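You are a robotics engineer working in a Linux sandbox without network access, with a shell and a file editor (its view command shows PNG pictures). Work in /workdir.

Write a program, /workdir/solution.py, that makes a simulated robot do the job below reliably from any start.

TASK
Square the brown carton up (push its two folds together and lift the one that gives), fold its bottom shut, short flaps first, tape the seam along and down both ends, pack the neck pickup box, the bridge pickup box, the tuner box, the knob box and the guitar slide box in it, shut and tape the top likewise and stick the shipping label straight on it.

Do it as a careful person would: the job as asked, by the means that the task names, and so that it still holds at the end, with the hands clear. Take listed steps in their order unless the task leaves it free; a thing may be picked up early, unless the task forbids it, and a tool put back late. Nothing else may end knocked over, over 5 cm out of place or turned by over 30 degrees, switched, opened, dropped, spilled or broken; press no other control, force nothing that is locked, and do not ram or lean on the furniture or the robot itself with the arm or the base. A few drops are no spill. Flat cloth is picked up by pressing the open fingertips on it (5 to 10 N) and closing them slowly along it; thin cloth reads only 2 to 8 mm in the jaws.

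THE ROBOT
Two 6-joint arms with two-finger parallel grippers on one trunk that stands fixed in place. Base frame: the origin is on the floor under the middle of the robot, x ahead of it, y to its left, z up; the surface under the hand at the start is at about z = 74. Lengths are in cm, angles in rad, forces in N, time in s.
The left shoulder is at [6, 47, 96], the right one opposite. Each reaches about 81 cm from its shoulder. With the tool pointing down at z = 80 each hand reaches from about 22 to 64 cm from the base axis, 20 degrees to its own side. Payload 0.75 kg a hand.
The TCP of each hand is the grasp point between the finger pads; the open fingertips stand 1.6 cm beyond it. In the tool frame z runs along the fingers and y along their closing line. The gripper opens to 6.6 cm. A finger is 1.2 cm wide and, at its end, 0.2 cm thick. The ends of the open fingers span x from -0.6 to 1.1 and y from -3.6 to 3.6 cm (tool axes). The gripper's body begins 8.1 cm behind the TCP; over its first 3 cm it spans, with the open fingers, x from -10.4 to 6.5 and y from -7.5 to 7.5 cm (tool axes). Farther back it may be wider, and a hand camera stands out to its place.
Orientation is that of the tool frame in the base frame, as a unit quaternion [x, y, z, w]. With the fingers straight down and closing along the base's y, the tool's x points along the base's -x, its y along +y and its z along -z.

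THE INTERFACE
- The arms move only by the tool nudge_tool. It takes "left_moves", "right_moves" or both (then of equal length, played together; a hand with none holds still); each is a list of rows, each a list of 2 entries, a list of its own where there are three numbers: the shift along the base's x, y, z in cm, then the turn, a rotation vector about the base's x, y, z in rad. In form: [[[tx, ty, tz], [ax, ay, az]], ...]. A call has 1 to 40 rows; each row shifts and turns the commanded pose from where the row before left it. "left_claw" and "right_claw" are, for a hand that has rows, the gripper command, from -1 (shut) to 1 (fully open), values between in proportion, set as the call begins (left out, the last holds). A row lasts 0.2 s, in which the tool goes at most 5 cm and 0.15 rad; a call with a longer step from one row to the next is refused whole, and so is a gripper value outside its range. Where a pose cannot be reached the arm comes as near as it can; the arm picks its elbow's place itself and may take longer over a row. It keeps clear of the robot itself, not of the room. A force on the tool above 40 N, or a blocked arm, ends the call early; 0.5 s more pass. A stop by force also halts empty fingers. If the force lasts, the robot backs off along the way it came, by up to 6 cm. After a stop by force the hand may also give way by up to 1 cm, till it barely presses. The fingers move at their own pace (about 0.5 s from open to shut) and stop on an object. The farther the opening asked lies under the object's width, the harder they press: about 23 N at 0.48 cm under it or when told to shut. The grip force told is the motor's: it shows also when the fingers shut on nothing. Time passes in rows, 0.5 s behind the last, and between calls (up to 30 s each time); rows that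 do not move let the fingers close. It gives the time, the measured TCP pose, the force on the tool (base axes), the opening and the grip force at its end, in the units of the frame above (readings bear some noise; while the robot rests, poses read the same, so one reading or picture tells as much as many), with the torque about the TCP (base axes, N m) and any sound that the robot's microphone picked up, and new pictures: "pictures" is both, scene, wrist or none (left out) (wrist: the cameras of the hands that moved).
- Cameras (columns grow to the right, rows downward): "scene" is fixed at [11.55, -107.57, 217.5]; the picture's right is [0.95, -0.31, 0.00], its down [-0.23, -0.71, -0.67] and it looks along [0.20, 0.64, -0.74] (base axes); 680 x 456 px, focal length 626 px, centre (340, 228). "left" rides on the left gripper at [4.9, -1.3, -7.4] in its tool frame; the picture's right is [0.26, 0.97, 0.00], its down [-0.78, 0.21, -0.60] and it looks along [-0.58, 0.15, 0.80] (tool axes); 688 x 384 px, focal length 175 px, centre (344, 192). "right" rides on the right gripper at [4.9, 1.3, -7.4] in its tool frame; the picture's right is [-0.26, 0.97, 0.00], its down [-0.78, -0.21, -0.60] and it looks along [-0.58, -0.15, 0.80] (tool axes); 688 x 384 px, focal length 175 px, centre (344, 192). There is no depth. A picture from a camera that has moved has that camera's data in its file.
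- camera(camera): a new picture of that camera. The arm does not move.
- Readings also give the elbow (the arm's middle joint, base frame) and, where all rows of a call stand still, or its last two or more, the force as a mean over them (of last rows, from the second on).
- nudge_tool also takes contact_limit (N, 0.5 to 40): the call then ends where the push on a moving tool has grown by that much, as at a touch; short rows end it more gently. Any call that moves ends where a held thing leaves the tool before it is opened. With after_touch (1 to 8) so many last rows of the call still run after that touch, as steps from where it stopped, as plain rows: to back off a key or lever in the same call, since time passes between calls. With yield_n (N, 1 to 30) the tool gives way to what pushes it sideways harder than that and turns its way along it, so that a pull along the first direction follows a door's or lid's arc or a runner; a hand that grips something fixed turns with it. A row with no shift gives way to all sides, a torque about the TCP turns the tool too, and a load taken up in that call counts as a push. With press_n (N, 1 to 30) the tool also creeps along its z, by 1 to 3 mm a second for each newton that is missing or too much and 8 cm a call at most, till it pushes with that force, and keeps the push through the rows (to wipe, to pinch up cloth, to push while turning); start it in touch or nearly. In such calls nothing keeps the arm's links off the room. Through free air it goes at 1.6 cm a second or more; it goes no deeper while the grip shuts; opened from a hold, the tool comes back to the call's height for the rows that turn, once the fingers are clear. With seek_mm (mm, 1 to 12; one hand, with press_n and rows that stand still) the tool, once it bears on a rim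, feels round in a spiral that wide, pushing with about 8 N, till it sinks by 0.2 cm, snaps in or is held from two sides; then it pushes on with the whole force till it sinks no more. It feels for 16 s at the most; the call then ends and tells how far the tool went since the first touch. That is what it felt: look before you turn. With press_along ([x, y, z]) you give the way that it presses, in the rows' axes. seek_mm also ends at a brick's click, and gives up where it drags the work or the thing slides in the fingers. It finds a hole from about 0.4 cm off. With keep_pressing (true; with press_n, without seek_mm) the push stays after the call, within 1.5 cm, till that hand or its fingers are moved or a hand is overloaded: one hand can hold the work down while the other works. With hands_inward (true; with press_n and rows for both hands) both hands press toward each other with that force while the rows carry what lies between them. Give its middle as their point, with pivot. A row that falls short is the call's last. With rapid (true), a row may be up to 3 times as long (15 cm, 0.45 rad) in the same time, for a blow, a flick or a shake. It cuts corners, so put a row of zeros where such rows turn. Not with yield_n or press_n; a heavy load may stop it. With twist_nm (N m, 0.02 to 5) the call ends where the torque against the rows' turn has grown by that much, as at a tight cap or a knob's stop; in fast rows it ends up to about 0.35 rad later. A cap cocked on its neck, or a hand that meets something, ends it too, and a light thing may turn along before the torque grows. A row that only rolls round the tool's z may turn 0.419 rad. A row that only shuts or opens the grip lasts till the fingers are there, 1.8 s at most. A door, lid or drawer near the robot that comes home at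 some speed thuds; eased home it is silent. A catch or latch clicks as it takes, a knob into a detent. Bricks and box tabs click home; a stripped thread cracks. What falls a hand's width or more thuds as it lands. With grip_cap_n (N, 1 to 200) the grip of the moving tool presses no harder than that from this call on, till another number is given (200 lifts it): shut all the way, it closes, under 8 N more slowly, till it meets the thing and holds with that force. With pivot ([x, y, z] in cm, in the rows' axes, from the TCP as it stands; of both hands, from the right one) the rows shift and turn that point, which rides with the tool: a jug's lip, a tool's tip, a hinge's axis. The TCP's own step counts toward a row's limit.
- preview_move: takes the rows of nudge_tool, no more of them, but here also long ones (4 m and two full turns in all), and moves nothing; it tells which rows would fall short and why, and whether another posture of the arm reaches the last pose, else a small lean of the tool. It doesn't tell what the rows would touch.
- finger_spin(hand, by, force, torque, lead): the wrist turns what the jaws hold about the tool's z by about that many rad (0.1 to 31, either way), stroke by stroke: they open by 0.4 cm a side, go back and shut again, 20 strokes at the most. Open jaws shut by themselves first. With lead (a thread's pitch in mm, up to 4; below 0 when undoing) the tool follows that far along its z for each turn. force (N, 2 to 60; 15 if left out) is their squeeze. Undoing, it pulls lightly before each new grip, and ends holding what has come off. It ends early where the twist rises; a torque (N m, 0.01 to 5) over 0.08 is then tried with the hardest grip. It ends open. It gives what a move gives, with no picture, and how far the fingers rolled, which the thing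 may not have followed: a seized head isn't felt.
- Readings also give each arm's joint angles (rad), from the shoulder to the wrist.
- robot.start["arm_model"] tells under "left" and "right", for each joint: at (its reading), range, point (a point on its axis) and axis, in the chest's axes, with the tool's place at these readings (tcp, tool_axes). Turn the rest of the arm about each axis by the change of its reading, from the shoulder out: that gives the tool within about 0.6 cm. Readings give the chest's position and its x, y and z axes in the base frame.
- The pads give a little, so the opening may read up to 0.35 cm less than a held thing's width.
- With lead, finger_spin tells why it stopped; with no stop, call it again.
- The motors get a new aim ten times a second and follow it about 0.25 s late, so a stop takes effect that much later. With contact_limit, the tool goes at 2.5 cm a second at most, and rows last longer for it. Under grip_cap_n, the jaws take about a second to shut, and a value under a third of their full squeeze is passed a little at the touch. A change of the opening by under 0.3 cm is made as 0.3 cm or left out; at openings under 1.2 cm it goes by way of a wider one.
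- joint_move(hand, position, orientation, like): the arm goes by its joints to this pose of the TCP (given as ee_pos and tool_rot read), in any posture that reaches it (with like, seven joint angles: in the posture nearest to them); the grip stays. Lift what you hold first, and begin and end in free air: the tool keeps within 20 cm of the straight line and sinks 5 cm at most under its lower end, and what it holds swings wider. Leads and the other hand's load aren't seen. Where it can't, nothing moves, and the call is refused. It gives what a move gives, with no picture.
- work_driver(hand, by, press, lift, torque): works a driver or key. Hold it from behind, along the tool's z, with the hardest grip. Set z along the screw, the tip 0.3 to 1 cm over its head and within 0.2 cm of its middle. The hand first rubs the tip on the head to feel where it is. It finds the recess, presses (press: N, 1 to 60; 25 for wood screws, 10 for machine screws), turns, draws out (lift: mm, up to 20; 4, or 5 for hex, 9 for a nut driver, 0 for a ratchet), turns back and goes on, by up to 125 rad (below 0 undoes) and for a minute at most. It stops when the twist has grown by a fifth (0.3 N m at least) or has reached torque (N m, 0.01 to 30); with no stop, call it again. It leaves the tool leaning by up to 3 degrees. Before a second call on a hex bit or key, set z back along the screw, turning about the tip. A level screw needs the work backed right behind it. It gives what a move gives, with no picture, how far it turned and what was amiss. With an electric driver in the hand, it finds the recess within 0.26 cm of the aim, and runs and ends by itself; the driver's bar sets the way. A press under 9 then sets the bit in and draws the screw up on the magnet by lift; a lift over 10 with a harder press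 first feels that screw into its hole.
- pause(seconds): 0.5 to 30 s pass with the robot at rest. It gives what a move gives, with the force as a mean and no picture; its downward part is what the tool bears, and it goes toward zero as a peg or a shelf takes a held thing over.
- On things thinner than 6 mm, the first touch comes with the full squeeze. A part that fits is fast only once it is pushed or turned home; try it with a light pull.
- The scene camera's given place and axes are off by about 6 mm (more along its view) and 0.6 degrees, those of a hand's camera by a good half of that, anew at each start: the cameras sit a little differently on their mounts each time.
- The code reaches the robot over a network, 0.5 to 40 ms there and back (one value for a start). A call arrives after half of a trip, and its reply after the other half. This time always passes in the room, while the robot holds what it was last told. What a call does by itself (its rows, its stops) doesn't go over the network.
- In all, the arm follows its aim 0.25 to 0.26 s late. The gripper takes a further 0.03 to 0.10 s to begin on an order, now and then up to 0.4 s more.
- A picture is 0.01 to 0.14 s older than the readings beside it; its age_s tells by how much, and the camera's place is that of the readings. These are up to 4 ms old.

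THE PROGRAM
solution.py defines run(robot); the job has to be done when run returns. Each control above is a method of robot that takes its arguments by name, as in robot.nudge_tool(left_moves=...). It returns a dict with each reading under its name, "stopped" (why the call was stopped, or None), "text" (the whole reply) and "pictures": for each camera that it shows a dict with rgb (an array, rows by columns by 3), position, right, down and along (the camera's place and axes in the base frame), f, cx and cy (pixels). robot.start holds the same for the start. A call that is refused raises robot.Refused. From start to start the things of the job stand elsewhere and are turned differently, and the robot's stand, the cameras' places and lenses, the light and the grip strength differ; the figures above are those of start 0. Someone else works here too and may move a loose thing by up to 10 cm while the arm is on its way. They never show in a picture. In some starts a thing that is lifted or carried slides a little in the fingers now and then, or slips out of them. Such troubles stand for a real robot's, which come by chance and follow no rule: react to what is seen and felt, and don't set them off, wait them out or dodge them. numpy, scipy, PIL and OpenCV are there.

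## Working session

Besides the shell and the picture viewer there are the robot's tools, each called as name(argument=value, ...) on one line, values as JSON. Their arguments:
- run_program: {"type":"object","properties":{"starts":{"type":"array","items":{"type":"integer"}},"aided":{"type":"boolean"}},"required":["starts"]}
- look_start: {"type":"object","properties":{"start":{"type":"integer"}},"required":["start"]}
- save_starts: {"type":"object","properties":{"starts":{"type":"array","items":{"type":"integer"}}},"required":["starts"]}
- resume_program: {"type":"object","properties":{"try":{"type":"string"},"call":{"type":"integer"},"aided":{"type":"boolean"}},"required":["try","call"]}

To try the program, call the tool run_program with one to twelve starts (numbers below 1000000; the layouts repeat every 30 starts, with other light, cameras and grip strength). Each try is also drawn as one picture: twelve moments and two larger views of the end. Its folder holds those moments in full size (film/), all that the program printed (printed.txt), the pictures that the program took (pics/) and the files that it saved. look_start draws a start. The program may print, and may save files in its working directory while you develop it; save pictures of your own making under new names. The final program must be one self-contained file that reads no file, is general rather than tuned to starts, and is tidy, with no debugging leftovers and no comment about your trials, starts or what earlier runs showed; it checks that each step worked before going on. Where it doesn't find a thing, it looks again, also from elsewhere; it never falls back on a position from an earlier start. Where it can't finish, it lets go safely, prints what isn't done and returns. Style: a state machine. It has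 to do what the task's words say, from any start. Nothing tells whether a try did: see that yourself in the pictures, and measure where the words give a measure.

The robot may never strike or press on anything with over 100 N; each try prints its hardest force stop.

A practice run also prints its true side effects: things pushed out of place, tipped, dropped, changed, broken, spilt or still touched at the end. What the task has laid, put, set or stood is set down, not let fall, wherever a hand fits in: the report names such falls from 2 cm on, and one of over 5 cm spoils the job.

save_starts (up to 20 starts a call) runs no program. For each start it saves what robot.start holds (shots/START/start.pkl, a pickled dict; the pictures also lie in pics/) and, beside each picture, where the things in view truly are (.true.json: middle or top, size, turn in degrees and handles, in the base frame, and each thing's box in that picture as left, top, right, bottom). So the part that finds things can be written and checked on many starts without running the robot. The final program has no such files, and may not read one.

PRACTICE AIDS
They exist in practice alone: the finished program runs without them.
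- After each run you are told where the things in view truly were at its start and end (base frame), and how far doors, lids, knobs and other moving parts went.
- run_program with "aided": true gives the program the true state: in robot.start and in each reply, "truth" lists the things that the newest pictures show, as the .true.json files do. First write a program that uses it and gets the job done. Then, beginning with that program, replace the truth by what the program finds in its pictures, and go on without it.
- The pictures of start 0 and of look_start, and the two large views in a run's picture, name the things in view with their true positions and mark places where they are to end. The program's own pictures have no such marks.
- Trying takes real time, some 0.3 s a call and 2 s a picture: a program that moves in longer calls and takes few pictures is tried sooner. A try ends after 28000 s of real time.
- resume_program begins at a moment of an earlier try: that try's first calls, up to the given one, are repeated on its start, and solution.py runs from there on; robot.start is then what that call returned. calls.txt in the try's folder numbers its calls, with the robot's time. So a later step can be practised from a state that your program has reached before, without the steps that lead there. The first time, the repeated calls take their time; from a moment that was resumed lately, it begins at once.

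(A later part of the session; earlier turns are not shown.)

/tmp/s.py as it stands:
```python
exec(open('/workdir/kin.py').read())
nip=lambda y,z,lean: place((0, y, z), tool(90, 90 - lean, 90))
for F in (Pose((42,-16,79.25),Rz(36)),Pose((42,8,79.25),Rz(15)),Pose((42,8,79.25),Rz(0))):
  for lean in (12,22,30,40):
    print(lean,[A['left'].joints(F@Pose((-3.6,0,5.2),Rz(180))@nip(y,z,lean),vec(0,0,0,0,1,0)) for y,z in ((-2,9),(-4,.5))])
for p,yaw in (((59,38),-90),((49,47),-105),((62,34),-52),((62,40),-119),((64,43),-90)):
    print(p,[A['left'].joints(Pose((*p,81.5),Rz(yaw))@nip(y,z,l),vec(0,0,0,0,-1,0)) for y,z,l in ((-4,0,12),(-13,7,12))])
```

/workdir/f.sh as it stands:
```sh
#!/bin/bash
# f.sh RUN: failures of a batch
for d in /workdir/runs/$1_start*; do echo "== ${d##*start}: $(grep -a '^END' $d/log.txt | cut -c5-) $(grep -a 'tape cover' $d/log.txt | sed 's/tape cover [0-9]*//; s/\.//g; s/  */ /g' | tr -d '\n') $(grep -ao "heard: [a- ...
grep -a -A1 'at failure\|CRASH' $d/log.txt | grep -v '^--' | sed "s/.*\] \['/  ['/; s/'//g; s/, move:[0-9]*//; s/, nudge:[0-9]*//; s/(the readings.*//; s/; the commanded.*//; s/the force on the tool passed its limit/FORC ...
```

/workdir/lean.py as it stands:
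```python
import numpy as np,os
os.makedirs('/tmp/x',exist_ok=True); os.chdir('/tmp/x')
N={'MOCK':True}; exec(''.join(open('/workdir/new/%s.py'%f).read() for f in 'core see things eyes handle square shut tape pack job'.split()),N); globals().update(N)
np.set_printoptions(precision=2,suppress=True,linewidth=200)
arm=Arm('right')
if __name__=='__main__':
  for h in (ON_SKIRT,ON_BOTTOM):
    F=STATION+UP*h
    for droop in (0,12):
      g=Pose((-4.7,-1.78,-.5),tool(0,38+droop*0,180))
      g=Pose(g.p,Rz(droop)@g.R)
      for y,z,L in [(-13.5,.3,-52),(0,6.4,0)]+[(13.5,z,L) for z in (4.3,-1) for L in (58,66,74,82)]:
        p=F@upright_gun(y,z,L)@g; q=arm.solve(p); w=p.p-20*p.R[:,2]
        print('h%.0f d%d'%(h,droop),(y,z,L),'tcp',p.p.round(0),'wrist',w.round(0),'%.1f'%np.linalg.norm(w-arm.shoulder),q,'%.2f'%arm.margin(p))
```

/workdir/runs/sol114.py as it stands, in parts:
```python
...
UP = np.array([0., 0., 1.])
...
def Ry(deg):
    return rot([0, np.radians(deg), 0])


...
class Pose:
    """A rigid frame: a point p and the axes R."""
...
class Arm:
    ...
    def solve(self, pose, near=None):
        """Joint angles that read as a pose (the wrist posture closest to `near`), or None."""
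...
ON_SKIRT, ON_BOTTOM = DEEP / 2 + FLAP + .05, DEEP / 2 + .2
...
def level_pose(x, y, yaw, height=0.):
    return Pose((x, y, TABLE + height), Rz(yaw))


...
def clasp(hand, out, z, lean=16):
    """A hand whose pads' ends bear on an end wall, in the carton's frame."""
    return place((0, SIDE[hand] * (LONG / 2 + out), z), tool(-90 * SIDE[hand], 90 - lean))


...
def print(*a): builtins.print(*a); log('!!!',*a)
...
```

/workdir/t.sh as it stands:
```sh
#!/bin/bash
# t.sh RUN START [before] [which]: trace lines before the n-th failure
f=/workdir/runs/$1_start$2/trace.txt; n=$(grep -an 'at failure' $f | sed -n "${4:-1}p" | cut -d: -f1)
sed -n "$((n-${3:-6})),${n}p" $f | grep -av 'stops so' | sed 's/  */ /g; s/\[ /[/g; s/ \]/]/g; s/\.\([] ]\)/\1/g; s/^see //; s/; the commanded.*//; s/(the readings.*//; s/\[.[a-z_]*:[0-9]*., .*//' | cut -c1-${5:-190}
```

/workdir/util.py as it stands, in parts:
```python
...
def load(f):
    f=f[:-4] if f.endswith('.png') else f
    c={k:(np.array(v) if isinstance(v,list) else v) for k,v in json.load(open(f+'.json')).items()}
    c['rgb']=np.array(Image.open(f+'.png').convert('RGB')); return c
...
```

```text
truly, parts that move: brown carton back bottom flap turns from 90 (shut) to 0 (open) degrees: 0 at the start, -1.2 to 90.3 on the way, 89.6 at the end; brown carton front bottom flap turns from 90 (shut) to 0 (open) degrees: 0 at the start, -1.3 to 90.3 on the way, 90.3 at the end; brown carton back wall turns from 90 (shut) to 0 (open) degrees: 178 at the start, 45 to 178 on the way, 90.2 at the end; brown carton left bottom flap turns from 90 (shut) to 0 (open) degrees: 0 at the start, -23.5 to 106.8 on the way, 90.1 at the end; brown carton right wall turns from 90 (shut) to 0 (open) degrees: 2 at the start, 2 to 135 on the way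, 89.8 at the end; brown carton left wall turns from 90 (shut) to 0 (open) degrees: 2 at the start, 2 to 90.6 on the way, 89.8 at the end; brown carton back top flap turns from 90 (shut) to 0 (open) degrees: 0 at the start, 0 to 2.3 on the way, 1.1 at the end; brown carton left top flap turns from 90 (shut) to 0 (open) degrees: 0 at the start, -6.4 to 2.4 on the way, 1.5 at the end
turn_over: the right hand cannot reach [ 40. -11.  88.]
turn_over: the carton is not to be seen
turn_over: the right hand cannot reach [ 40. -11.  87.]
END open_top {'turn_over': 3}

start 63: the program ran to its end; ended at 1074 s after 644 calls; force stops 0; side effects: none; picture: runs/114_start63/film.png
truly, at the start (base frame, cm): brown carton middle [43.2, 10.2, 74.2], turned -77.0 degrees; neck pickup box middle [36.5, 30.8, 75.8], turned 98.0 degrees; brown carton inside top [38.8, 9.2, 82.3], turned -77.0 degrees; bridge pickup box middle [51.2, 33.0, 75.8], turned -96.0 degrees; tuner box middle [40.3, 42.0, 75.7], turned 13.0 degrees; knob box middle [44.1, 52.0, 75.3], turned 49.0 degrees; guitar slide box middle [44.0, -39.5, 75.5], turned 65.0 degrees; shipping label middle [61.5, 40.8, 81.5], turned -79.0 degrees; brown carton front bottom flap middle [34.3, 8.1, 74.2], turned to 0.0 degrees (shut 90.0, open 0.0); brown carton back bottom flap middle [37.9, -7.4, 75.1], turned to 0.0 degrees (shut 90.0, open 0.0); brown carton left bottom flap middle [34.0, 11.2, 74.8], turned to 0.0 degrees (shut 90.0, open 0.0); brown carton back wall middle [46.8, -5.4, 75.1], turned to 178.0 degrees (shut 90.0, open 0.0); brown carton left wall middle [42.5, 13.1, 74.8], turned to 2.0 degrees (shut 90.0, open 0.0); brown carton front top flap middle [52.1, 12.2, 74.2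], turned to 0.0 degrees (shut 90.0, open 0.0); brown carton back top flap middle [55.7, -3.4, 75.1], turned to 0.0 degrees (shut 90.0, open 0.0); brown carton left top flap middle [51.0, 15.1, 74.8], turned to 0.0 degrees (shut 90.0, open 0.0)
truly, at the end (base frame, cm): shipping label middle [38.4, 4.7, 84.5], turned -160.0 degrees; brown carton left top flap middle [39.5, 11.4, 83.9], turned to 89.8 degrees (shut 90.0, open 0.0); brown carton left wall middle [38.0, 15.2, 79.2], turned to 89.7 degrees (shut 90.0, open 0.0); brown carton front top flap middle [46.0, 6.4, 84.3], turned to 90.0 degrees (shut 90.0, open 0.0); brown carton back top flap middle [38.4, 3.2, 84.3], turned to 90.0 degrees (shut 90.0, open 0.0); label feeder middle [64.1, 41.3, 77.7], turned -79.0 degrees; brown carton back wall middle [34.6, 1.7, 79.2], turned to 90.3 degrees (shut 90.0, open 0.0); brown carton right top flap middle [44.9, -1.8, 83.9], turned to 89.8 degrees (shut 90.0, open 0.0)
truly, parts that move: brown carton front bottom flap turns from 90 (shut) to 0 (open) degrees: 0 at the start, -0.1 to 90.3 on the way, 90 at the end; brown carton back bottom flap turns from 90 (shut) to 0 (open) degrees: 0 at the start, 0 to 90.3 on the way, 90 at the end; brown carton left bottom flap turns from 90 (shut) to 0 (open) degrees: 0 at the start, -23.3 to 107.6 on the way, 89.7 at the end; brown carton back wall turns from 90 (shut) to 0 (open) degrees: 178 at the start, 45 to 178 on the way, 90.3 at the end; brown carton left wall turns from 90 (shut) to 0 (open) degrees: 2 at the start, 2 to 90.5 on the way, 89.7 at the end; brown carton front top flap turns from 90 (shut) to 0 (open) degrees: 0 at the start, -95.5 to 90.3 on the way, 90 at the end; brown carton back top flap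 turns from 90 (shut) to 0 (open) degrees: 0 at the start, -85.9 to 90.3 on the way, 90 at the end; brown carton left top flap turns from 90 (shut) to 0 (open) degrees: 0 at the start, -72.9 to 104.4 on the way, 89.8 at the end
pack_boxes: the left hand did not get the tuner box
END done {'pack_boxes': 0}

start 64: the program ran to its end; ended at 1029 s after 630 calls; force stops 0; side effects: none; picture: runs/114_start64/film.png
truly, at the start (base frame, cm): neck pickup box middle [36.3, 36.4, 75.8], turned -94.0 degrees; brown carton inside top [41.3, 17.6, 82.3], turned -92.0 degrees; bridge pickup box middle [49.0, 35.6, 75.8], turned -70.0 degrees; tuner box middle [37.3, 49.0, 75.7], turned -41.0 degrees; knob box middle [48.6, 50.3, 75.3], turned 107.0 degrees; guitar slide box middle [44.2, -43.6, 75.5], turned -165.0 degrees; shipping label middle [62.4, 34.3, 81.5], turned -52.0 degrees; brown carton back bottom flap middle [36.2, 1.7, 75.1], turned to 0.0 degrees (shut 90.0, open 0.0); brown carton back wall middle [45.3, 1.5, 75.1], turned to 178.0 degrees (shut 90.0, open 0.0); brown carton right wall middle [45.2, -1.5, 74.5], turned to 2.0 degrees (shut 90.0, open 0.0); brown carton front bottom flap middle [36.6, 17.7, 74.2], turned to 0.0 degrees (shut 90.0, open 0.0); brown carton left bottom flap middle [37.1, 20.7, 74.8], turned to 0.0 degrees (shut 90.0, open 0.0); brown carton left wall middle [45.8, 20.5, 74.8], turned to 2.0 degrees (shut 90.0, open 0.0); brown carton back top flap middle [54.4, 1.3, 75.1], turned to 0.0 degrees (shut 90.0, open 0.0); brown carton front top flap middle [54.9, 17.2, 74.2], turned to 0.0 degrees (shut 90.0, open 0.0); brown carton left top flap middle [54.6, 20.3, 74.8], turned to 0.0 degrees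 (shut 90.0, open 0.0)
truly, at the end (base frame, cm): shipping label middle [37.9, 0.6, 84.5], turned -159.0 degrees; brown carton left top flap middle [38.9, 7.6, 83.9], turned to 89.7 degrees (shut 90.0, open 0.0); brown carton left wall middle [37.3, 11.4, 79.2], turned to 89.9 degrees (shut 90.0, open 0.0); label feeder middle [64.5, 35.9, 77.7], turned -52.0 degrees; brown carton front top flap middle [45.4, 2.7, 84.3], turned to 90.0 degrees (shut 90.0, open 0.0); brown carton back top flap middle [37.9, -0.5, 84.3], turned to 90.0 degrees (shut 90.0, open 0.0)
truly, parts that move: brown carton back bottom flap turns from 90 (shut) to 0 (open) degrees: 0 at the start, 0 to 90.3 on the way, 90 at the end; brown carton back wall turns from 90 (shut) to 0 (open) degrees: 178 at the start, 45 to 178 on the way, 90.1 at the end; brown carton right wall turns from 90 (shut) to 0 (open) degrees: 2 at the start, 2 to 135 on the way, 89.9 at the end; brown carton front bottom flap turns from 90 (shut) to 0 (open) degrees: 0 at the start, -0.1 to 90.3 on the way, 90 at the end; brown carton left bottom flap turns from 90 (shut) to 0 (open) degrees: 0 at the start, -23.4 to 106.2 on the way, 89.7 at the end; brown carton left wall turns from 90 (shut) to 0 (open) degrees: 2 at the start, 2 to 90.8 on the way, 89.9 at the end; brown carton back top flap turns from 90 (shut) to 0 (open) degrees: 0 at the start, -91.4 to 90.3 on the way, 90 at the end; brown carton front top flap turns from 90 (shut) to 0 (open) degrees: 0 at the start, -97 to 90.3 on the way, 90 at the end
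END done {'pack_boxes': 0}

start 65: the program ran to its end; ended at 1059 s after 643 calls; force stops 0; side effects: none; picture: runs/114_start65/film.png
truly, at the start (base frame, cm): brown carton middle [46.5, 13.6, 74.2], turned -108.0 degrees; neck pickup box middle [38.1, 36.4, 75.8], turned -72.0 degrees; brown carton inside top [42.2, 15.0, 82.3], turned -108.0 degrees; bridge pickup box middle [48.9, 39.1, 75.8], turned 15.0 degrees; tuner box middle [35.5, 50.1, 75.7], turned 31.0 degrees; knob box middle [48.1, 55.2, 75.3], turned 46.0 degrees; guitar slide box middle [53.3, -31.2, 75.5], turned -47.0 degrees; shipping label middle [62.7, 45.7, 81.5], turned -87.0 degrees; brown carton back bottom flap middle [32.9, 1.1, 75.1], turned to 0.0 degrees (shut 90.0, open 0.0); brown carton right bottom flap middle [32.4, -1.9, 74.5], turned to -0.0 degrees (shut 90.0, open 0.0); brown carton back wall middle [41.7, -1.6, 75.1], turned to 178.0 degrees (shut 90.0, open 0.0); brown carton right wall middle [40.7, -4.5, 74.5], turned to 2.0 degrees (shut 90.0, open 0.0); brown carton front bottom flap middle [37.8, 16.4, 74.2], turned to 0.0 degrees (shut 90.0, open 0.0); brown carton left bottom flap middle [39.1, 19.1, 74.8], turned to 0.0 degrees (shut 90.0, open 0.0); brown carton left wall middle [47.4, 16.5, 74.8], turned to 2.0 degrees (shut 90.0, open 0.0); brown carton back top flap middle [50.4, -4.4, 75.1], turned to 0.0 degrees (shut 90.0, open 0.0)
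truly, at the end (base frame, cm): brown carton middle [50.6, 10.8, 79.2], turned -70.0 degrees; shipping label middle [39.7, 6.9, 84.6], turned -160.0 degrees; brown carton left top flap middle [40.5, 14.6, 83.9], turned to 89.7 degrees (shut 90.0, open 0.0); brown carton left wall middle [39.0, 18.4, 79.2], turned to 89.6 degrees (shut 90.0, open 0.0); brown carton front top flap middle [46.8, 9.4, 84.3], turned to 90.0 degrees (shut 90.0, open 0.0); brown carton back top flap middle [39.1, 6.4, 84.3], turned to 90.0 degrees (shut 90.0, open 0.0); brown carton back wall middle [35.3, 5.0, 79.2], turned to 90.4 degrees (shut 90.0, open 0.0); label feeder middle [65.3, 45.8, 77.7], turned -87.0 degrees; brown carton right top flap middle [45.4, 1.2, 83.9], turned to 89.7 degrees (shut 90.0, open 0.0)
truly, parts that move: brown carton back bottom flap turns from 90 (shut) to 0 (open) degrees: 0 at the start, 0 to 90.3 on the way, 90 at the end; brown carton right bottom flap turns from 90 (shut) to 0 (open) degrees: -0 at the start, -24.2 to 111 on the way, 89.7 at the end; brown carton back wall turns from 90 (shut) to 0 (open) degrees: 178 at the start, 45 to 178 on the way, 90.4 at the end; brown carton right wall turns from 90 (shut) to 0 (open) degrees: 2 at the start, 2 to 135 on the way, 89.6 at the end; brown carton front bottom flap turns from 90 (shut) to 0 (open) degrees: 0 at the start, -0.1 to 90.3 on the way, 90 at the end; brown carton left bottom flap turns from 90 (shut) to 0 (open) degrees: 0 at the start, -23.9 to 102.7 on the way, 89.7 at the end; brown carton left wall turns from 90 (shut) to 0 (open) degrees: 2 at the start, 2 to 91.3 on the way, 89.6 at the end; brown carton back top flap turns from 90 (shut) to 0 (open) degrees: 0 at the start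, -89.7 to 90.3 on the way, 90 at the end
END done {'pack_boxes': 0}

start 66: the program ran to its end; ended at 96 s after 69 calls; force stops 0; side effects: ship gun is still touched; picture: runs/114_start66/film.png
truly, at the start (base frame, cm): neck pickup box middle [37.1, 64.0, 75.8], turned -155.0 degrees; brown carton inside top [45.8, 27.3, 82.3], turned -110.0 degrees; bridge pickup box middle [42.1, 54.1, 75.8], turned -170.0 degrees; tuner box middle [29.5, 49.9, 75.7], turned 92.0 degrees; knob box middle [47.5, 62.1, 75.3], turned 158.0 degrees; guitar slide box middle [41.9, -28.6, 75.5], turned 86.0 degrees; shipping label middle [54.3, 48.0, 81.5], turned -90.0 degrees; brown carton right bottom flap middle [35.3, 10.8, 74.5], turned to -0.0 degrees (shut 90.0, open 0.0); brown carton back bottom flap middle [36.0, 13.8, 75.1], turned to 0.0 degrees (shut 90.0, open 0.0); brown carton right wall middle [43.5, 7.9, 74.5], turned to 2.0 degrees (shut 90.0, open 0.0); brown carton back wall middle [44.5, 10.7, 75.1], turned to 178.0 degrees (shut 90.0, open 0.0); red tape gun middle [46.2, -14.3, 76.9], turned 5.0 degrees; brown carton right top flap middle [51.7, 4.9, 74.5], turned to -0.0 degrees (shut 90.0, open 0.0); brown carton left bottom flap middle [42.8, 31.6, 74.8], turned to 0.0 degrees (shut 90.0, open 0.0); brown carton back top flap middle [53.1, 7.6, 75.1], turned to 0.0 degrees (shut 90.0, open 0.0); brown carton front bottom flap middle [41.4, 28.9, 74.2], turned to 0.0 degrees (shut 90.0, open 0.0)
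truly, at the end (base frame, cm): neck pickup box middle [37.1, 64.0, 75.8], turned -155.0 degrees; brown carton inside top [45.8, 27.3, 82.3], turned -110.0 degrees; bridge pickup box middle [42.1, 54.1, 75.8], turned -170.0 degrees; tuner box middle [29.5, 49.9, 75.7], turned 92.0 degrees; knob box middle [47.5, 62.1, 75.3], turned 158.0 degrees; guitar slide box middle [42.0, -28.5, 75.5], turned 85.0 degrees; shipping label middle [54.3, 48.0, 81.5], turned -90.0 degrees; red tape gun middle [48.7, -22.8, 78.0], turned 17.0 degrees; brown carton left bottom flap middle [42.8, 31.6, 74.8], turned to 0.0 degrees (shut 90.0, open 0.0); brown carton front bottom flap middle [41.4, 28.9, 74.2], turned to 0.0 degrees (shut 90.0, open 0.0); brown carton right top flap middle [51.7, 4.9, 74.5], turned to -0.0 degrees (shut 90.0, open 0.0); brown carton left wall middle [51.0, 28.6, 74.8], turned to 2.0 degrees (shut 90.0, open 0.0); brown carton right wall middle [43.5, 7.9, 74.5], turned to 2.0 degrees (shut 90.0, open 0.0); brown carton back top flap middle [53.1, 7.6, 75.1], turned to 0.0 degrees (shut 90.0, open 0.0); label feeder middle [56.9, 48.0, 77.7], turned -90.0 degrees; brown carton back bottom flap middle [36.0, 13.8, 75.1], turned to 0.0 degrees (shut 90.0, open 0.0)
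truly, parts that move: brown carton right bottom flap turns from 90 (shut) to 0 (open) degrees: -0 at the start, -0 to -0 on the way, -0 at the end; brown carton back bottom flap turns from 90 (shut) to 0 (open) degrees: 0 at the start, 0 to 0 on the way, 0 at the end; brown carton right wall turns from 90 (shut) to 0 (open) degrees: 2 at the start, 2 to 2 on the way, 2 at the end; brown carton back wall turns from 90 (shut) to 0 (open) degrees: 178 at the start, 178 to 178 on the way, 178 at the end; brown carton right top flap turns from 90 (shut) to 0 (open) degrees: -0 at the start, -0 to -0 on the way, -0 at the end; brown carton left bottom flap turns from 90 (shut) to 0 (open) degrees: 0 at the start, 0 to 0 on the way, 0 at the end; brown carton back top flap turns from 90 (shut) to 0 (open) degrees: 0 at the start, 0 to 0 on the way, 0 at the end; brown carton front bottom flap turns from 90 (shut) to 0 (open) degrees: 0 at the start, 0 to 0 on the way, 0 at the end
park_gun: stopped in row 7 (right hand): the held thing left the tool; the commanded pose is now the measured one
park_gun: the right hand did not get the tape gun
park_gun: the right hand did not get the tape gun
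END park_gun {'park_gun': 3}

start 67: the program ran to its end; ended at 1033 s after 619 calls; force stops 0; side effects: none; picture: runs/114_start67/film.png
truly, at the start (base frame, cm): neck pickup box middle [34.3, 33.8, 75.8], turned -113.0 degrees; brown carton inside top [44.3, 14.0, 82.3], turned -90.0 degrees; bridge pickup box middle [49.5, 39.4, 75.8], turned 130.0 degrees; tuner box middle [37.9, 51.3, 75.7], turned 65.0 degrees; knob box middle [52.6, 52.6, 75.3], turned -135.0 degrees; guitar slide box middle [56.0, -43.1, 75.5], turned 74.0 degrees; shipping label middle [59.3, 38.0, 81.5], turned -90.0 degrees; brown carton back bottom flap middle [39.7, -2.0, 75.1], turned to 0.0 degrees (shut 90.0, open 0.0); brown carton front bottom flap middle [39.7, 14.0, 74.2], turned to 0.0 degrees (shut 90.0, open 0.0); brown carton left bottom flap middle [40.0, 17.0, 74.8], turned to 0.0 degrees (shut 90.0, open 0.0); brown carton back wall middle [48.8, -2.0, 75.1], turned to 178.0 degrees (shut 90.0, open 0.0); brown carton left wall middle [48.8, 17.0, 74.8], turned to 2.0 degrees (shut 90.0, open 0.0); brown carton back top flap middle [57.9, -2.0, 75.1], turned to 0.0 degrees (shut 90.0, open 0.0); brown carton front top flap middle [57.9, 14.0, 74.2], turned to 0.0 degrees (shut 90.0, open 0.0); brown carton left top flap middle [57.5, 17.0, 74.8], turned to 0.0 degrees (shut 90.0, open 0.0); label feeder middle [61.9, 38.0, 77.7], turned -90.0 degrees
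truly, at the end (base frame, cm): shipping label middle [38.5, -0.8, 84.5], turned -158.0 degrees; brown carton left wall middle [37.7, 10.5, 79.2], turned to 89.8 degrees (shut 90.0, open 0.0); brown carton left top flap middle [39.3, 6.8, 83.9], turned to 89.8 degrees (shut 90.0, open 0.0); label feeder middle [61.9, 38.0, 77.7], turned -90.0 degrees; brown carton front top flap middle [45.9, 1.8, 84.3], turned to 90.1 degrees (shut 90.0, open 0.0); brown carton back top flap middle [38.3, -1.4, 84.3], turned to 90.0 degrees (shut 90.0, open 0.0)
truly, parts that move: brown carton back bottom flap turns from 90 (shut) to 0 (open) degrees: 0 at the start, 0 to 90.3 on the way, 90 at the end; brown carton front bottom flap turns from 90 (shut) to 0 (open) degrees: 0 at the start, -0.1 to 90.3 on the way, 90 at the end; brown carton left bottom flap turns from 90 (shut) to 0 (open) degrees: 0 at the start, -22.5 to 106.1 on the way, 89.7 at the end; brown carton back wall turns from 90 (shut) to 0 (open) degrees: 178 at the start, 45 to 178 on the way, 90.2 at the end; brown carton left wall turns from 90 (shut) to 0 (open) degrees: 2 at the start, 2 to 91 on the way, 89.8 at the end; brown carton back top flap turns from 90 (shut) to 0 (open) degrees: 0 at the start, -87 to 90.3 on the way, 90 at the end; brown carton front top flap turns from 90 (shut) to 0 (open) degrees: 0 at the start, -95.1 to 90.3 on the way, 90.1 at the end; brown carton left top flap turns from 90 (shut) to 0 (open) degrees: 0 at the start, -75.7 to 103.4 on the way, 89.8 at the end
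END done {'pack_boxes': 0}
```

```bash
cd /workdir; ./f.sh 114 2>&1 | cut -c1-200; grep -h "see_lag" runs/114_start*/log.txt | cut -c1-170; for d in runs/114_start*; do echo -n "${d#runs/} "; awk '/===== turn_over/,/===== open_top/' $d/trace.txt | grep -E ">flip:" | sed -E 's/.*\[([^]]*)\] y([-0-9.]+) t([0-9]+).*/\1 t\3/' | awk '{printf "%s%s ", $3, $4}'; echo; done; for s in 48 62 37 75; do python3 rl.py 114 $s | grep -oE "[0-9]+\([^)]* 1[23]\.[0-9] [-0-9.]+ L[0-9]+ g[-0-9.]+\)[rS]*" | tr '\n' ' '; echo; done
```

```text
== 37: done 1015.9 cpu 46 {'pack_boxes': 0}  [100 100 100] [100 100 100] RSRS
== 48: done 1061.7 cpu 41 {'pack_boxes': 0}  [100 100 100] [100 100 100] RSrSRSrS
  [pack_boxes:1989, pack:1740, pick:1202, clamp:423] the left hand did not get the neck pickup box 
== 50: turn_over 535.0 cpu 21 {'turn_over': 3}  [100 100 100] RS
  [turn_over:1974, flip:1592, follow:265] the right hand cannot reach
  [ 40. -11. 87.]
  [turn_over:1974, flip:1592] row 11 (left hand): FORCE at 40 N
  [turn_over:1974, flip:1584, close_in:1544, swing:396] the right hand cannot reach
  [62. -2. 93.]
  [turn_over:1974, flip:1584, close_in:1544, swing:396] the right hand cannot reach
  [62. -2. 93.] 
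== 52: turn_over 548.1 cpu 36 {'turn_over': 3}  [100 100 100] RS
  [turn_over:1974, flip:1592, follow:265] the right hand cannot reach
  [ 40. -11. 88.]
  [turn_over:1972, find_carton:1425, see_carton:1086] the carton is not to be seen
  [turn_over:1972, find_carton:1425, see_carton:1086] the carton is not to be seen
  [turn_over:1972, find_carton:1425, see_carton:1086] the carton is not to be seen 
== 60: open_top 662.4 cpu 41 {'turn_over': 3}  [100 100 100] RS
  [turn_over:1974, flip:1592, follow:265] the right hand cannot reach
  [ 40. -11. 88.]
  [turn_over:1974, flip:1584, close_in:1546, see_carton:1086] the carton is not to be seen
  [turn_over:1974, flip:1592, follow:265] the right hand cannot reach
  [ 40. -11. 87.]
  [open_top:1977, splay_shorts:1498, reach:374] row 1 (left hand): FORCE at 60 N 
== 62: done 1042.7 cpu 47 {'pack_boxes': 0}  [100 100 100] [100 100 100] rrSRSRS
== 63: done 1073.6 cpu 48 {'pack_boxes': 0}  [100 100 100] [100 100 100] RSrSRS
  [pack_boxes:1989, pack:1740, pick:1202, clamp:423] the left hand did not get the tuner box 
== 64: done 1028.5 cpu 46 {'pack_boxes': 0}  [100 100 100] [100 100 100] RSrSRS
== 65: done 1058.8 cpu 45 {'pack_boxes': 0}  [100 100 100] [100 100 100] RSRS
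== 66: park_gun 96.2 cpu 7 {'park_gun': 3}  
  [park_gun:1893, move_gun:1147, lay_gun:1139, travel:388] row 7 (right hand): the held thing left the tool
  [park_gun:1893, move_gun:1146, take_gun:1133, clamp:423] the right hand did not get the tape gun
  [park_gun:1893, move_gun:1146, take_gun:1133, clamp:423] the right hand did not get the tape gun
  [park_gun:1893, move_gun:1146, take_gun:1133, clamp:423] the right hand did not get the tape gun 
== 67: done 1033.3 cpu 44 {'pack_boxes': 0}  [100 100 100] [100 100 100] RSRS
== 75: done 1057.9 cpu 47 {'pack_boxes': 0}  [100 100 100] [100 100 100] RSRSrS
  [pack_boxes:1989, pack:1749, travel:388] row 4 (right hand): the held thing left the tool 
see see_lag:1573 #261 p104 lrs q0.37/551 m14 z6 box [42.7 -0.4 91.4] w5 [] d[-0.4 -0.8] -86.7 | true t10 w90 [0 0 ? ?] z95.9
see see_lag:1573 #282 p115 lrs REJECT q0.35/525 m8 z7 box [41.3 -0.6 92.4] w36 [] d[ 0.1 -0.8] -85.1 | true t32 w90 [0 0 ? ?] z91.6
see see_lag:1573 #268 p104 lrs q0.37/548 m13 z9 box [41.4 -0.7 92.7] w34 [] d[-0.2 -1. ] -86.7 | true t30 w90 [0 -0 0 ?] z92.9
see see_lag:1573 #299 p116 lrs REJECT q0.17/460 m-29 z11 box [43.  -1.9 90.2] w29 [] d[-6.8 -3.3] 68.5 | true t44 w90 [4 20 -1 0] z89.0
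see see_lag:1573 #258 p104 lrs q0.39/528 m14 z10 box [41.2 -0.6 92.5] w46 [] d[-0.2 -1.3] -85.3 | true t46 w90 [0 2 -0 1] z101.0
see see_lag:1573 #279 p109 lrs q0.39/528 m16 z7 box [42.  -0.3 92.6] w32 [] d[-0.2 -0.8] -86.1 | true t28 w90 [0 -0 0 1] z91.1
see see_lag:1573 #365 p154 lrs q0.38/450 m10 z13 box [42.2  1.  89.1] w29 [] d[-4.   0.3] -89.1 | true t39 w90 [2 2 0 21] z90.0
see see_lag:1573 #396 p166 lrs REJECT q0.35/528 m7 z8 box [41.8 -0.5 91.6] w14 [] d[-1.6  0.2] -86.6 | true t12 w90 [90 90 90 90] z102.6
see see_lag:1573 #264 p104 lrs REJECT q0.36/488 m9 z5 box [40.7 -0.8 91.9] w37 [] d[-1.2 -1. ] -86.4 | true t32 w90 [0 -0 ? ?] z90.7
see see_lag:1573 #262 p104 lrs REJECT q0.34/521 m8 z5 box [43.3  0.1 91.7] w2 [] d[0.3 0. ] -86.0 | true t9 w90 [0 0 ? ?] z91.4
see see_lag:1573 #264 p104 lrs REJECT q0.35/495 m8 z5 box [42.5 -0.2 92.2] w20 [] d[-0.1 -0.5] -86.2 | true t16 w90 [-0 0 1 -0] z93.6
see see_lag:1573 #279 p109 lrs q0.36/605 m14 z5 box [42.8  0.4 92.3] w6 [] d[0.1 0. ] -85.0 | true t10 w90 [0 0 ? ?] z94.7
see see_lag:1573 #262 p104 lrs q0.40/487 m19 z5 box [42.1 -0.2 92. ] w20 [] d[-0.5 -0.6] -86.0 | true t15 w90 [0 0 1 ?] z94.9
see see_lag:1573 #258 p104 lrs REJECT q0.36/538 m9 z11 box [40.8 -0.4 92.9] w37 [] d[-0.2 -0.7] -85.1 | true t34 w90 [0 -0 0 ?] z96.9
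114_start37 90.5t6 91.3t0 92.7t35 92.2t8 92.t9 81.5t8 79.9t3 
114_start48 90.8t5 91.1t1 92.5t38 92.1t32 91.8t29 81.8t13 79.8t3 
114_start50 90.7t6 91.5t1 92.9t45 92.5t29 91.7t8 83.2t0 83.3t0 86.2t21 89.8t44 82.7t20 turn_over:1974>flip:1592stopped 79.2t0 
114_start52 90.7t4 91.3t2 92.8t37 93.t45 91.6t24 
114_start60 90.6t5 91.2t2 92.7t41 92.4t28 91.7t8 83.t2 83.2t1 92.6t9 90.8t27 86.3t10 83.4t0 83.4t1 98.5t41 99.9t12 100.2t7 89.4t11 87.5t2 
114_start62 90.9t5 91.5t1 92.9t36 92.2t32 92.2t27 82.1t18 80.t3 
114_start63 90.8t5 91.3t1 92.6t39 91.6t12 91.9t12 81.5t10 80.t4 
114_start64 90.8t5 91.3t0 92.7t42 92.t16 91.9t12 81.3t9 79.8t3 
114_start65 90.6t5 91.1t2 92.9t37 92.t11 92.2t10 81.5t10 80.t4 
114_start66 
114_start67 90.7t5 91.3t1 92.9t45 91.8t16 92.t11 81.4t10 79.9t4 
114_start75 90.7t5 91.4t1 92.9t39 92.5t34 91.8t29 81.8t13 79.8t3 
244(-1.6 12.8 5.1 L11 g0.2)r 248(-1.4 12.8 2.3 L60 g0.2)r 249(-1.2 12.8 -0.1 L59 g0.2)r 556(-1.3 12.6 5.5 L11 g0.0)r 560(-1.1 12.9 2.3 L61 g0.3)r 561(-0.2 12.8 -0.0 L58 g0.2)rSr 
228(-1.3 12.9 4.7 L11 g0.3) 232(-0.5 12.8 2.0 L60 g0.2)r 233(0.2 12.8 -0.5 L58 g0.2)r 525(-1.4 12.9 5.3 L11 g0.3) 529(-0.8 12.7 2.6 L61 g0.1)r 530(-0.1 12.7 0.3 L58 g0.1)r 
225(-1.4 13.0 5.0 L12 g0.4) 229(-0.8 12.8 2.2 L59 g0.2)r 230(-0.5 12.9 -0.0 L58 g0.3)r 509(-1.1 12.7 5.1 L11 g0.1) 513(-0.8 12.9 1.9 L59 g0.3)r 514(-0.2 12.8 0.4 L59 g0.2)r 
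222(-1.3 12.7 5.3 L11 g0.1)r 226(-1.1 12.8 2.4 L60 g0.2)r 227(-0.2 12.8 -0.5 L57 g0.2)r 537(-1.5 12.8 5.4 L10 g0.2) 541(-1.1 12.7 2.0 L60 g0.1) 542(-0.2 12.8 -0.0 L58 g0.2)rrSr 
```

View /workdir/runs/114_start66/film.png

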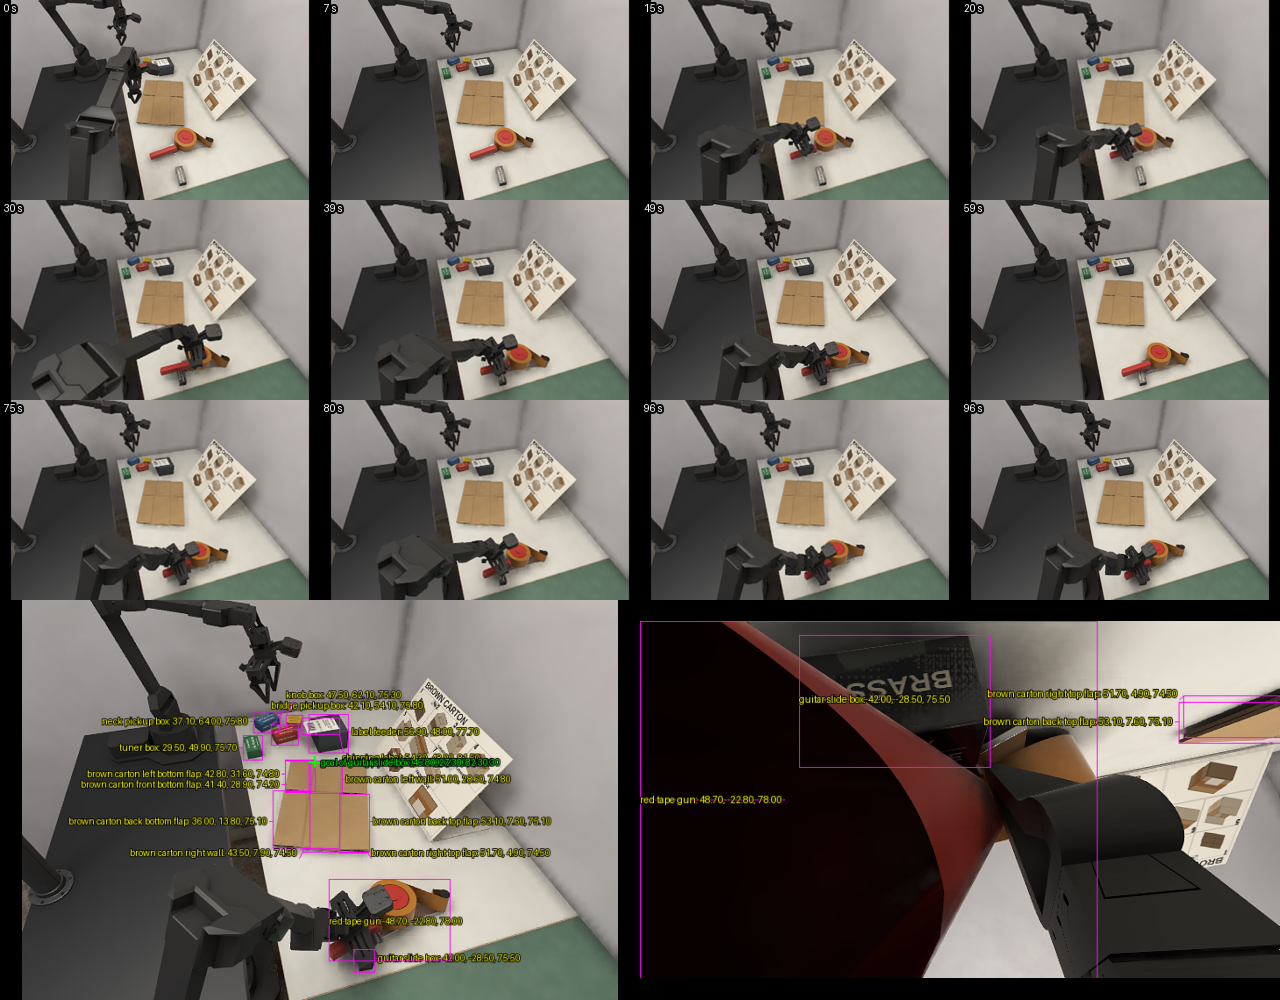

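```bash
cd /workdir && cut -c1-200 runs/114_start66/trace.txt | sed -n 10,62p; python3 - <<'EOF'
import pickle
D=pickle.load(open('/workdir/runs/114_start66/data.pkl','rb'))
last=None
for i,r in enumerate(D['rec'],1):
    for t in r[1].get('truth',[]):
        if 'gun' in t['name']:
            s=(t['centre'],t['tilt'],t['yaw'],t['handles'])
            if s!=last: print(i,s)
            last=s
EOF
```

```text
see survey:1888 #5 p5 rsl q0.71/57 m11 z1 knob b [ 46.3  62.8 157.9] d[-1.2  0.7] -0 t0 z-0.0
see survey:1888 #5 p5 rsl q0.60/85 m12 z1 guitar [ 41.3 -28.4  85.7] d[-0.6  0.2] -0 t0 z0.0
wall 73.5
===== park_gun call 7 t 7.2 cpu 2
see find:1037 #9 p9 sr q0.69/172 m29 z0 tape g [ 45.6 -13.9   5.5] 
10 15 close_on:1045>hover:1128  r[ 41.5 -16.1  80. ]>[0.3 0.1 0.2] F[1 1 3] w5.0 [47.3 18.3 74.7] y-19.8 t0 w2 [? -0 0 ?]
see close_on:1046 #12 p11 sr q0.63/323 m44 z2 tape g [ 45.7 -13.9   5.3] d[-0.5  0.4] 0 t0 z0.0
13 17 move_gun:1146>take_gun:1132  r[ 41.8 -16.3  75.7]>[0.1 0.3 0.1] F[-3 -5  3] w5.0 [47.3 18.3 74.7] y-19.8 t0 w2 [? -0 0 ?]
14 18 move_gun:1146>take_gun:1132  r[ 41.9 -15.9  75.8]>[-0.1 -0.1 -0. ] F[-1 -1  2] w5.0 [47.3 18.3 74.7] y-19.8 t0 w2 [? -0 0 ?]
15 20 move_gun:1146>take_gun:1133  r[ 42.1 -15.9  75.8]>[-0.1 -0.  -0.1] F[0 0 3] w2.2 [47.3 18.3 74.7] y-19.8 t0 w2 [? -0 0 ?]
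16 22 move_gun:1146>take_gun:1135  r[ 41.6 -16.5  81.8]>[0.3 0.5 1. ] F[  1   2 -11] w2.2 [47.3 18.3 74.7] y-19.8 t0 w2 [? -0 0 ?]
STOP 17 move_gun:1147>lay_gun:1139 stopped in row 7 (right hand): the held thing left the tool; the commanded pose is now the measured one
17 24 move_gun:1147>lay_gun:1139  r[ 49.1 -29.4  84.8]>[ -1.  -32.7  -7.1] F[-2 -1  0] w0.0 [47.2 18.2 74.7] y-19.9 t0 w2 [0 -0 ? ?]
   at failure p14 [47.2 18.2 74.6] y-19.9 t0 w2 [0 -0 0 0] ['park_gun:1893', 'move_gun:1147', 'lay_gun:1139', 'travel:388', 'move:355', 'nudge:333']
!!! park_gun: stopped in row 7 (right hand): the held thing left the tool; the commanded pose is now the measured one
21 26 let_go:1864>withdraw:1878  l[ 36.1  36.7 101.6]>[ 0. -0.  0.] F[ 2 -2  1] w6.6 r[ 49.  -29.4  84.8]>[ 0.1 -0.   0.1] F[ 0  0 -1] w1.5 [47.2 18.2 74.6] y-19.9 t0 w2 [0 -0 0 0]
22 28 let_go:1864>withdraw:1879  l[ 36.3  36.7 107.3]>[-0.2  0.   0. ] F[-4  2 -5] w6.6 r[ 49.3 -29.3  90.2]>[-0.2 -0.2  0. ] F[ 1  0 -5] w1.5 [47.3 18.3 74.7] y-19.8 t0 w2 [? -0 0 ?]
23 30 let_go:1864>rest:1030  l[ 36.   36.1 101.9]>[ 0.  -0.1  0.1] F[ 8 -3  2] w6.6 [47.2 18.2 74.6] y-19.9 t0 w2 [0 -0 0 0]
24 34 let_go:1864>rest:1030  r[ 26.  -63.7  95.2]>[ 0.  -0.3 -0.2] F[ 5 -4  0] w1.5 [47.2 18.2 74.6] y-20.0 t0 w2 [0 -0 0 0]
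===== park_gun call 24 t 33.6 cpu 3
see find:1037 #26 p16 sr q0.62/193 m26 z1 tape g [ 48.6 -23.4  -0.3] 
27 39 close_on:1045>hover:1128  r[ 44.2 -25.5  80.5]>[ 0.4  0.3 -0.2] F[1 1 3] w5.0 [47.3 18.3 74.7] y-19.8 t0 w2 [? -0 0 ?]
see close_on:1046 #29 p18 sr REJECT q0.31/316 m1 z3 tape g [ 48.7 -23.5   0.3] d[0.1 0.8] -2 t11 z1.1
see close_on:1046 #29 p18 sr q0.31/316 m11 z3 tape g [ 48.7 -23.5   0.3] d[0.1 0.8] -2 t11 z1.1
30 41 move_gun:1146>take_gun:1132  r[ 45.1 -25.4  76. ]>[-0.4  0.1 -0.3] F[-7 -5 15] w5.1 [47.3 18.3 74.7] y-19.8 t0 w2 [? -0 0 ?]
31 42 move_gun:1146>take_gun:1132  r[ 45.1 -25.4  75.9]>[-0.4  0.1 -0.2] F[-1  0 13] w5.1 [47.3 18.3 74.7] y-19.8 t0 w2 [? -0 0 ?]
32 48 move_gun:1146>take_gun:1133  r[ 45.3 -25.7  76.1]>[-0.2  0.3 -0.1] F[ 1 -2 16] w4.1 [47.3 18.3 74.7] y-19.8 t0 w2 [? -0 0 ?]
   at failure p21 [47.3 18.3 74.7] y-19.8 t0 w2 [? -0 0 ?] ['park_gun:1893', 'move_gun:1146', 'take_gun:1133', 'clamp:423']
!!! park_gun: the right hand did not get the tape gun
36 50 let_go:1864>withdraw:1878  l[ 35.9  36.1 101.8]>[ 0. -0.  0.] F[2 0 2] w6.6 r[ 45.3 -25.8  76. ]>[0.  0.  0.1] F[ 0 -2 15] w5.5 [47.3 18.3 74.7] y-19.8 t0 w2 [? -0 0 ?]
37 52 let_go:1864>withdraw:1879  l[ 36.1  36.  107.4]>[-0.2  0.1  0. ] F[-2  0 -5] w6.6 r[ 44.2 -25.8  80. ]>[1.2 0.  1.5] F[ 1  0 -6] w5.6 [47.3 18.3 74.7] y-19.8 t0 w2 [? -0 0 ?]
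38 54 let_go:1864>rest:1030  l[ 35.8  36.1 102. ]>[ 0.2 -0.1  0. ] F[ 0 -1  4] w6.6 [47.3 18.3 74.7] y-19.8 t0 w2 [? -0 0 ?]
39 59 let_go:1864>rest:1030  r[ 25.9 -63.6  95.2]>[ 0.1 -0.4 -0.2] F[ 5 -3  0] w5.6 [47.2 18.2 74.6] y-20.0 t0 w2 [0 -0 0 0]
===== park_gun call 39 t 58.7 cpu 5
see find:1037 #41 p23 sr q0.63/194 m27 z1 tape g [ 48.9 -23.1   4.1] 
42 64 close_on:1045>hover:1128  r[ 45.  -25.5  80. ]>[0.1 0.3 0.2] F[0 0 3] w5.0 [47.3 18.3 74.7] y-19.8 t0 w2 [? -0 0 ?]
see close_on:1046 #44 p25 sr REJECT q0.31/323 m-0 z4 tape g [ 48.9 -23.3   5.1] d[0.1 0.7] -1 t11 z1.1
see close_on:1046 #44 p25 sr q0.31/323 m10 z4 tape g [ 48.9 -23.3   5.1] d[0.1 0.7] -1 t11 z1.1
45 66 move_gun:1146>take_gun:1132  r[ 45.1 -25.5  76. ]>[-0.1  0.1 -0.3] F[-6 -5 10] w5.0 [47.3 18.3 74.7] y-19.8 t0 w2 [? -0 0 ?]
46 67 move_gun:1146>take_gun:1132  r[ 45.3 -25.5  75.9]>[-0.2  0.1 -0.2] F[-10  -9  16] w5.0 [47.3 18.3 74.7] y-19.8 t0 w2 [? -0 0 ?]
47 67 move_gun:1146>take_gun:1132  r[ 45.3 -25.5  75.9]>[-0.3  0.  -0.2] F[ 2 -1 12] w5.0 [47.3 18.3 74.7] y-19.8 t0 w2 [? -0 0 ?]
48 68 move_gun:1146>take_gun:1132  r[ 45.2 -25.4  75.9]>[-0.1  0.  -0.2] F[-1 -3 13] w5.0 [47.3 18.3 74.7] y-19.8 t0 w2 [? -0 0 ?]
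49 75 move_gun:1146>take_gun:1133  r[ 45.3 -25.7  76. ]>[-0.1  0.2 -0.1] F[-1 -3 15] w4.2 [47.3 18.3 74.7] y-19.8 t0 w2 [? -0 0 ?]
   at failure p28 [47.3 18.3 74.7] y-19.8 t0 w2 [? -0 0 ?] ['park_gun:1893', 'move_gun:1146', 'take_gun:1133', 'clamp:423']
!!! park_gun: the right hand did not get the tape gun
53 76 let_go:1864>withdraw:1878  l[ 35.8  36.1 101.7]>[ 0. -0.  0.] F[-1  0  1] w6.6 r[ 45.3 -25.7  75.9]>[0.1 0.  0.1] F[ 0 -5 14] w5.6 [47.3 18.3 74.7] y-19.8 t0 w2 [? -0 0 ?]
54 78 let_go:1864>withdraw:1879  l[ 36.   36.1 107.3]>[-0.2  0.   0.1] F[-3  1 -6] w6.6 r[ 44.  -25.1  80. ]>[ 1.3 -0.6  1.5] F[ 1  1 -5] w5.7 [47.3 18.3 74.7] y-19.8 t0 w2 [? -0 0 ?]
55 80 let_go:1864>rest:1030  l[ 36.   35.9 102.3]>[-0.   0.1 -0.3] F[2 0 4] w6.6 [47.3 18.3 74.7] y-19.8 t0 w2 [? -0 0 ?]
56 85 let_go:1864>rest:1030  r[ 26.  -63.7  95.1]>[ 0.  -0.3 -0.1] F[ 6 -4  0] w5.7 [47.2 18.2 74.6] y-20.0 t0 w2 [0 -0 0 0]
===== park_gun call 56 t 84.8 cpu 6
see find:1037 #58 p30 sr q0.65/190 m28 z1 tape g [ 48.9 -22.8   8.6] 
59 90 close_on:1045>hover:1128  r[ 45.4 -25.4  80.3]>[0.  0.2 0.1] F[1 0 2] w5.0 [47.3 18.3 74.7] y-19.8 t0 w2 [? -0 0 ?]
see close_on:1046 #61 p32 sr REJECT q0.32/315 m2 z3 tape g [ 48.9 -23.    9.4] d[0.1 0.7] -1 t10 z1.1
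1 ([46.2, -14.3, 76.9], 0, 5.0, [[37.0, -16.8, 76.9]])
15 ([46.2, -14.1, 76.9], 0, 4.0, [[37.0, -16.5, 76.9]])
16 ([45.8, -14.7, 82.2], 9, 4.0, [[36.7, -17.1, 83.7]])
17 ([48.6, -24.3, 78.0], 11, 2.0, [[39.4, -26.3, 79.4]])
30 ([48.9, -24.1, 78.0], 12, 3.0, [[39.7, -26.3, 79.3]])
31 ([48.9, -24.0, 78.0], 13, 3.0, [[39.7, -26.3, 79.3]])
32 ([48.9, -23.8, 78.1], 14, 5.0, [[39.8, -26.3, 79.2]])
36 ([48.9, -23.8, 78.0], 13, 6.0, [[39.9, -26.4, 79.3]])
37 ([48.8, -24.0, 78.0], 11, 6.0, [[39.8, -26.6, 79.3]])
45 ([49.0, -23.9, 78.0], 12, 8.0, [[40.1, -26.9, 79.3]])
46 ([49.1, -23.8, 78.0], 13, 9.0, [[40.2, -26.9, 79.3]])
47 ([49.1, -23.8, 78.0], 13, 9.0, [[40.2, -26.9, 79.2]])
48 ([49.0, -23.8, 78.0], 13, 8.0, [[40.1, -26.8, 79.3]])
49 ([48.9, -23.5, 78.0], 14, 9.0, [[40.1, -26.7, 79.2]])
53 ([48.9, -23.5, 78.0], 13, 10.0, [[40.1, -26.8, 79.2]])
54 ([48.8, -23.7, 78.0], 10, 10.0, [[40.0, -27.0, 79.3]])
62 ([48.8, -23.8, 78.0], 13, 12.0, [[40.1, -27.3, 79.3]])
63 ([48.8, -23.7, 78.0], 13, 12.0, [[40.1, -27.3, 79.3]])
64 ([48.9, -23.7, 78.0], 13, 12.0, [[40.1, -27.3, 79.3]])
66 ([48.7, -22.8, 78.0], 12, 17.0, [[40.4, -27.1, 79.3]])
```

```bash
cd /workdir && cat > flipq.py <<'EOF'
from lean import *
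b=level_pose(41,0,0)+UP*18; end=level_pose(41,0,0)+UP*(ON_BOTTOM-.6)
def hold(out,angle,le=16): return Pose(R=Ry(180-angle))@clasp('right',out,1.3,np.interp(angle,(0,90,180),(-16,-6,le)))
q=None
for F,n in ((b,'b'),(end+UP*2.5,'e+'),(end,'end')):
  for a in ((0,45,90,135) if n=='b' else ())+(180,190,200,210):
    q=arm.solve(F@hold(-1.8,a),q); print(n,a,q)
print(arm.LOW,arm.HIGH)
EOF
python3 flipq.py; ./t.sh 114 50 8 | cut -c1-220
```

```text
b 0 [0.44 0.5  1.95 1.73 1.07 0.72]
b 45 [ 0.46  0.53  2.02  2.01  1.14 -0.27]
b 90 [ 0.44  0.6   1.98  2.04  1.29 -1.08]
b 135 [ 0.4   0.59  1.86  1.8   1.31 -1.69]
b 180 [ 0.45  0.42  1.94  1.69  1.06 -2.33]
b 190 [ 0.46  0.4   1.99  1.76  1.02 -2.55]
b 200 [ 0.48  0.38  2.04  1.84  1.   -2.79]
b 210 [ 0.49  0.37  2.08  1.93  0.99 -3.03]
e+ 180 [ 0.45  0.71  1.92  1.83  1.11 -2.63]
e+ 190 [ 0.46  0.7   1.97  1.91  1.09 -2.85]
e+ 200 [ 0.48  0.69  2.01  1.99  1.09 -3.09]
e+ 210 [ 0.49  0.69  2.05  2.08  1.11 -3.32]
end 180 [ 0.45  0.79  1.89  1.85  1.12 -2.68]
end 190 [ 0.46  0.77  1.94  1.93  1.11 -2.91]
end 200 [ 0.48  0.77  1.98  2.02  1.12 -3.14]
end 210 [ 0.49  0.77  2.02  2.1   1.14 -3.37]
[-3.05 -1.81  0.04 -3.05 -1.83 -3.05] [3.05 1.22 3.11 3.05 2.2  3.05]
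260 417 flip:1584>close_in:1547 l[0.1 12.8 -2.7]>[-0.1 -0.1 0.1] F[1 -3 3] w0.0 [40.7 -17.8 87.1] y36.9 t0 w90 [90 90 90 90]
261 419 flip:1584>close_in:1548 l[-0.4 10 -2.8]>[0.6 -0.2 0.2] F[-13 25 10] w0.0 r[-0.8 -13.1 -0.9]>[-1.5 3.4 -0] F[20 -13 -7] w6.6 [41.2 -19.3 87.1] y35.6 t0 w90 [90 90 90 90]
262 420 turn_over:1974>flip:1586 l[0.4 10 -0.4]>[-0 -0.6 2.3] F[-1 2 -13] w0.0 r[-0.7 -12.6 3.8]>[-1.3 3 -0.2] F[16 -11 -3] w6.6 [41.3 -18.8 90.7] y34.1 t6 w90 [90 90 90 90]
263 425 turn_over:1974>flip:1587 l[19.3 22.4 1.7]>[-1.8 -1.8 0.2] F[-6 12 3] w0.0 r[5.4 4.1 3.3]>[-1.5 2.1 0.3] F[7 -8 -6] w6.6 [42.8 -0.1 91.5] y-1.2 t1 w90 [90 90 90 90]
264 434 turn_over:1974>flip:1588 l[21.2 21.8 6.9]>[-2.1 -2.4 0.4] F[11 8 -6] w0.0 r[6.1 4.4 5.6]>[-1.2 1.5 0.4] F[-1 -10 -6] w6.6 [42.6 0.6 92.9] y-2.5 t45 w90 [0 -0 ? ?]
265 436 turn_over:1974>flip:1588 l[19.5 22.5 7.9]>[-2 -2 0] F[10 8 -4] w0.0 r[5.4 4.3 5.4]>[-1.3 2 0.8] F[8 -6 -8] w6.6 [41.6 0.4 92.5] y-0.7 t29 w90 [0 -0 ? ?]
see_lag:1573 #268 p104 lrs q0.37/548 m13 z9 box [41.4 -0.7 92.7] w34 [] d[-0.2 -1] -86.7 | true t30 w90 [0 -0 0 ?] z92.9
269 438 turn_over:1974>flip:1590 l[17.8 23.3 7.5]>[-1.6 -1.7 0] F[9 8 -4] w0.0 r[5.1 4.2 5.2]>[-1.8 2.2 0.8] F[9 -7 -8] w6.6 [41.4 0.1 91.7] y3.2 t8 w90 [0 -0 0 ?]
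 at failure p107 [41.4 0.1 91.7] y3.2 t8 w90 [0 -0 0 ?] 
```

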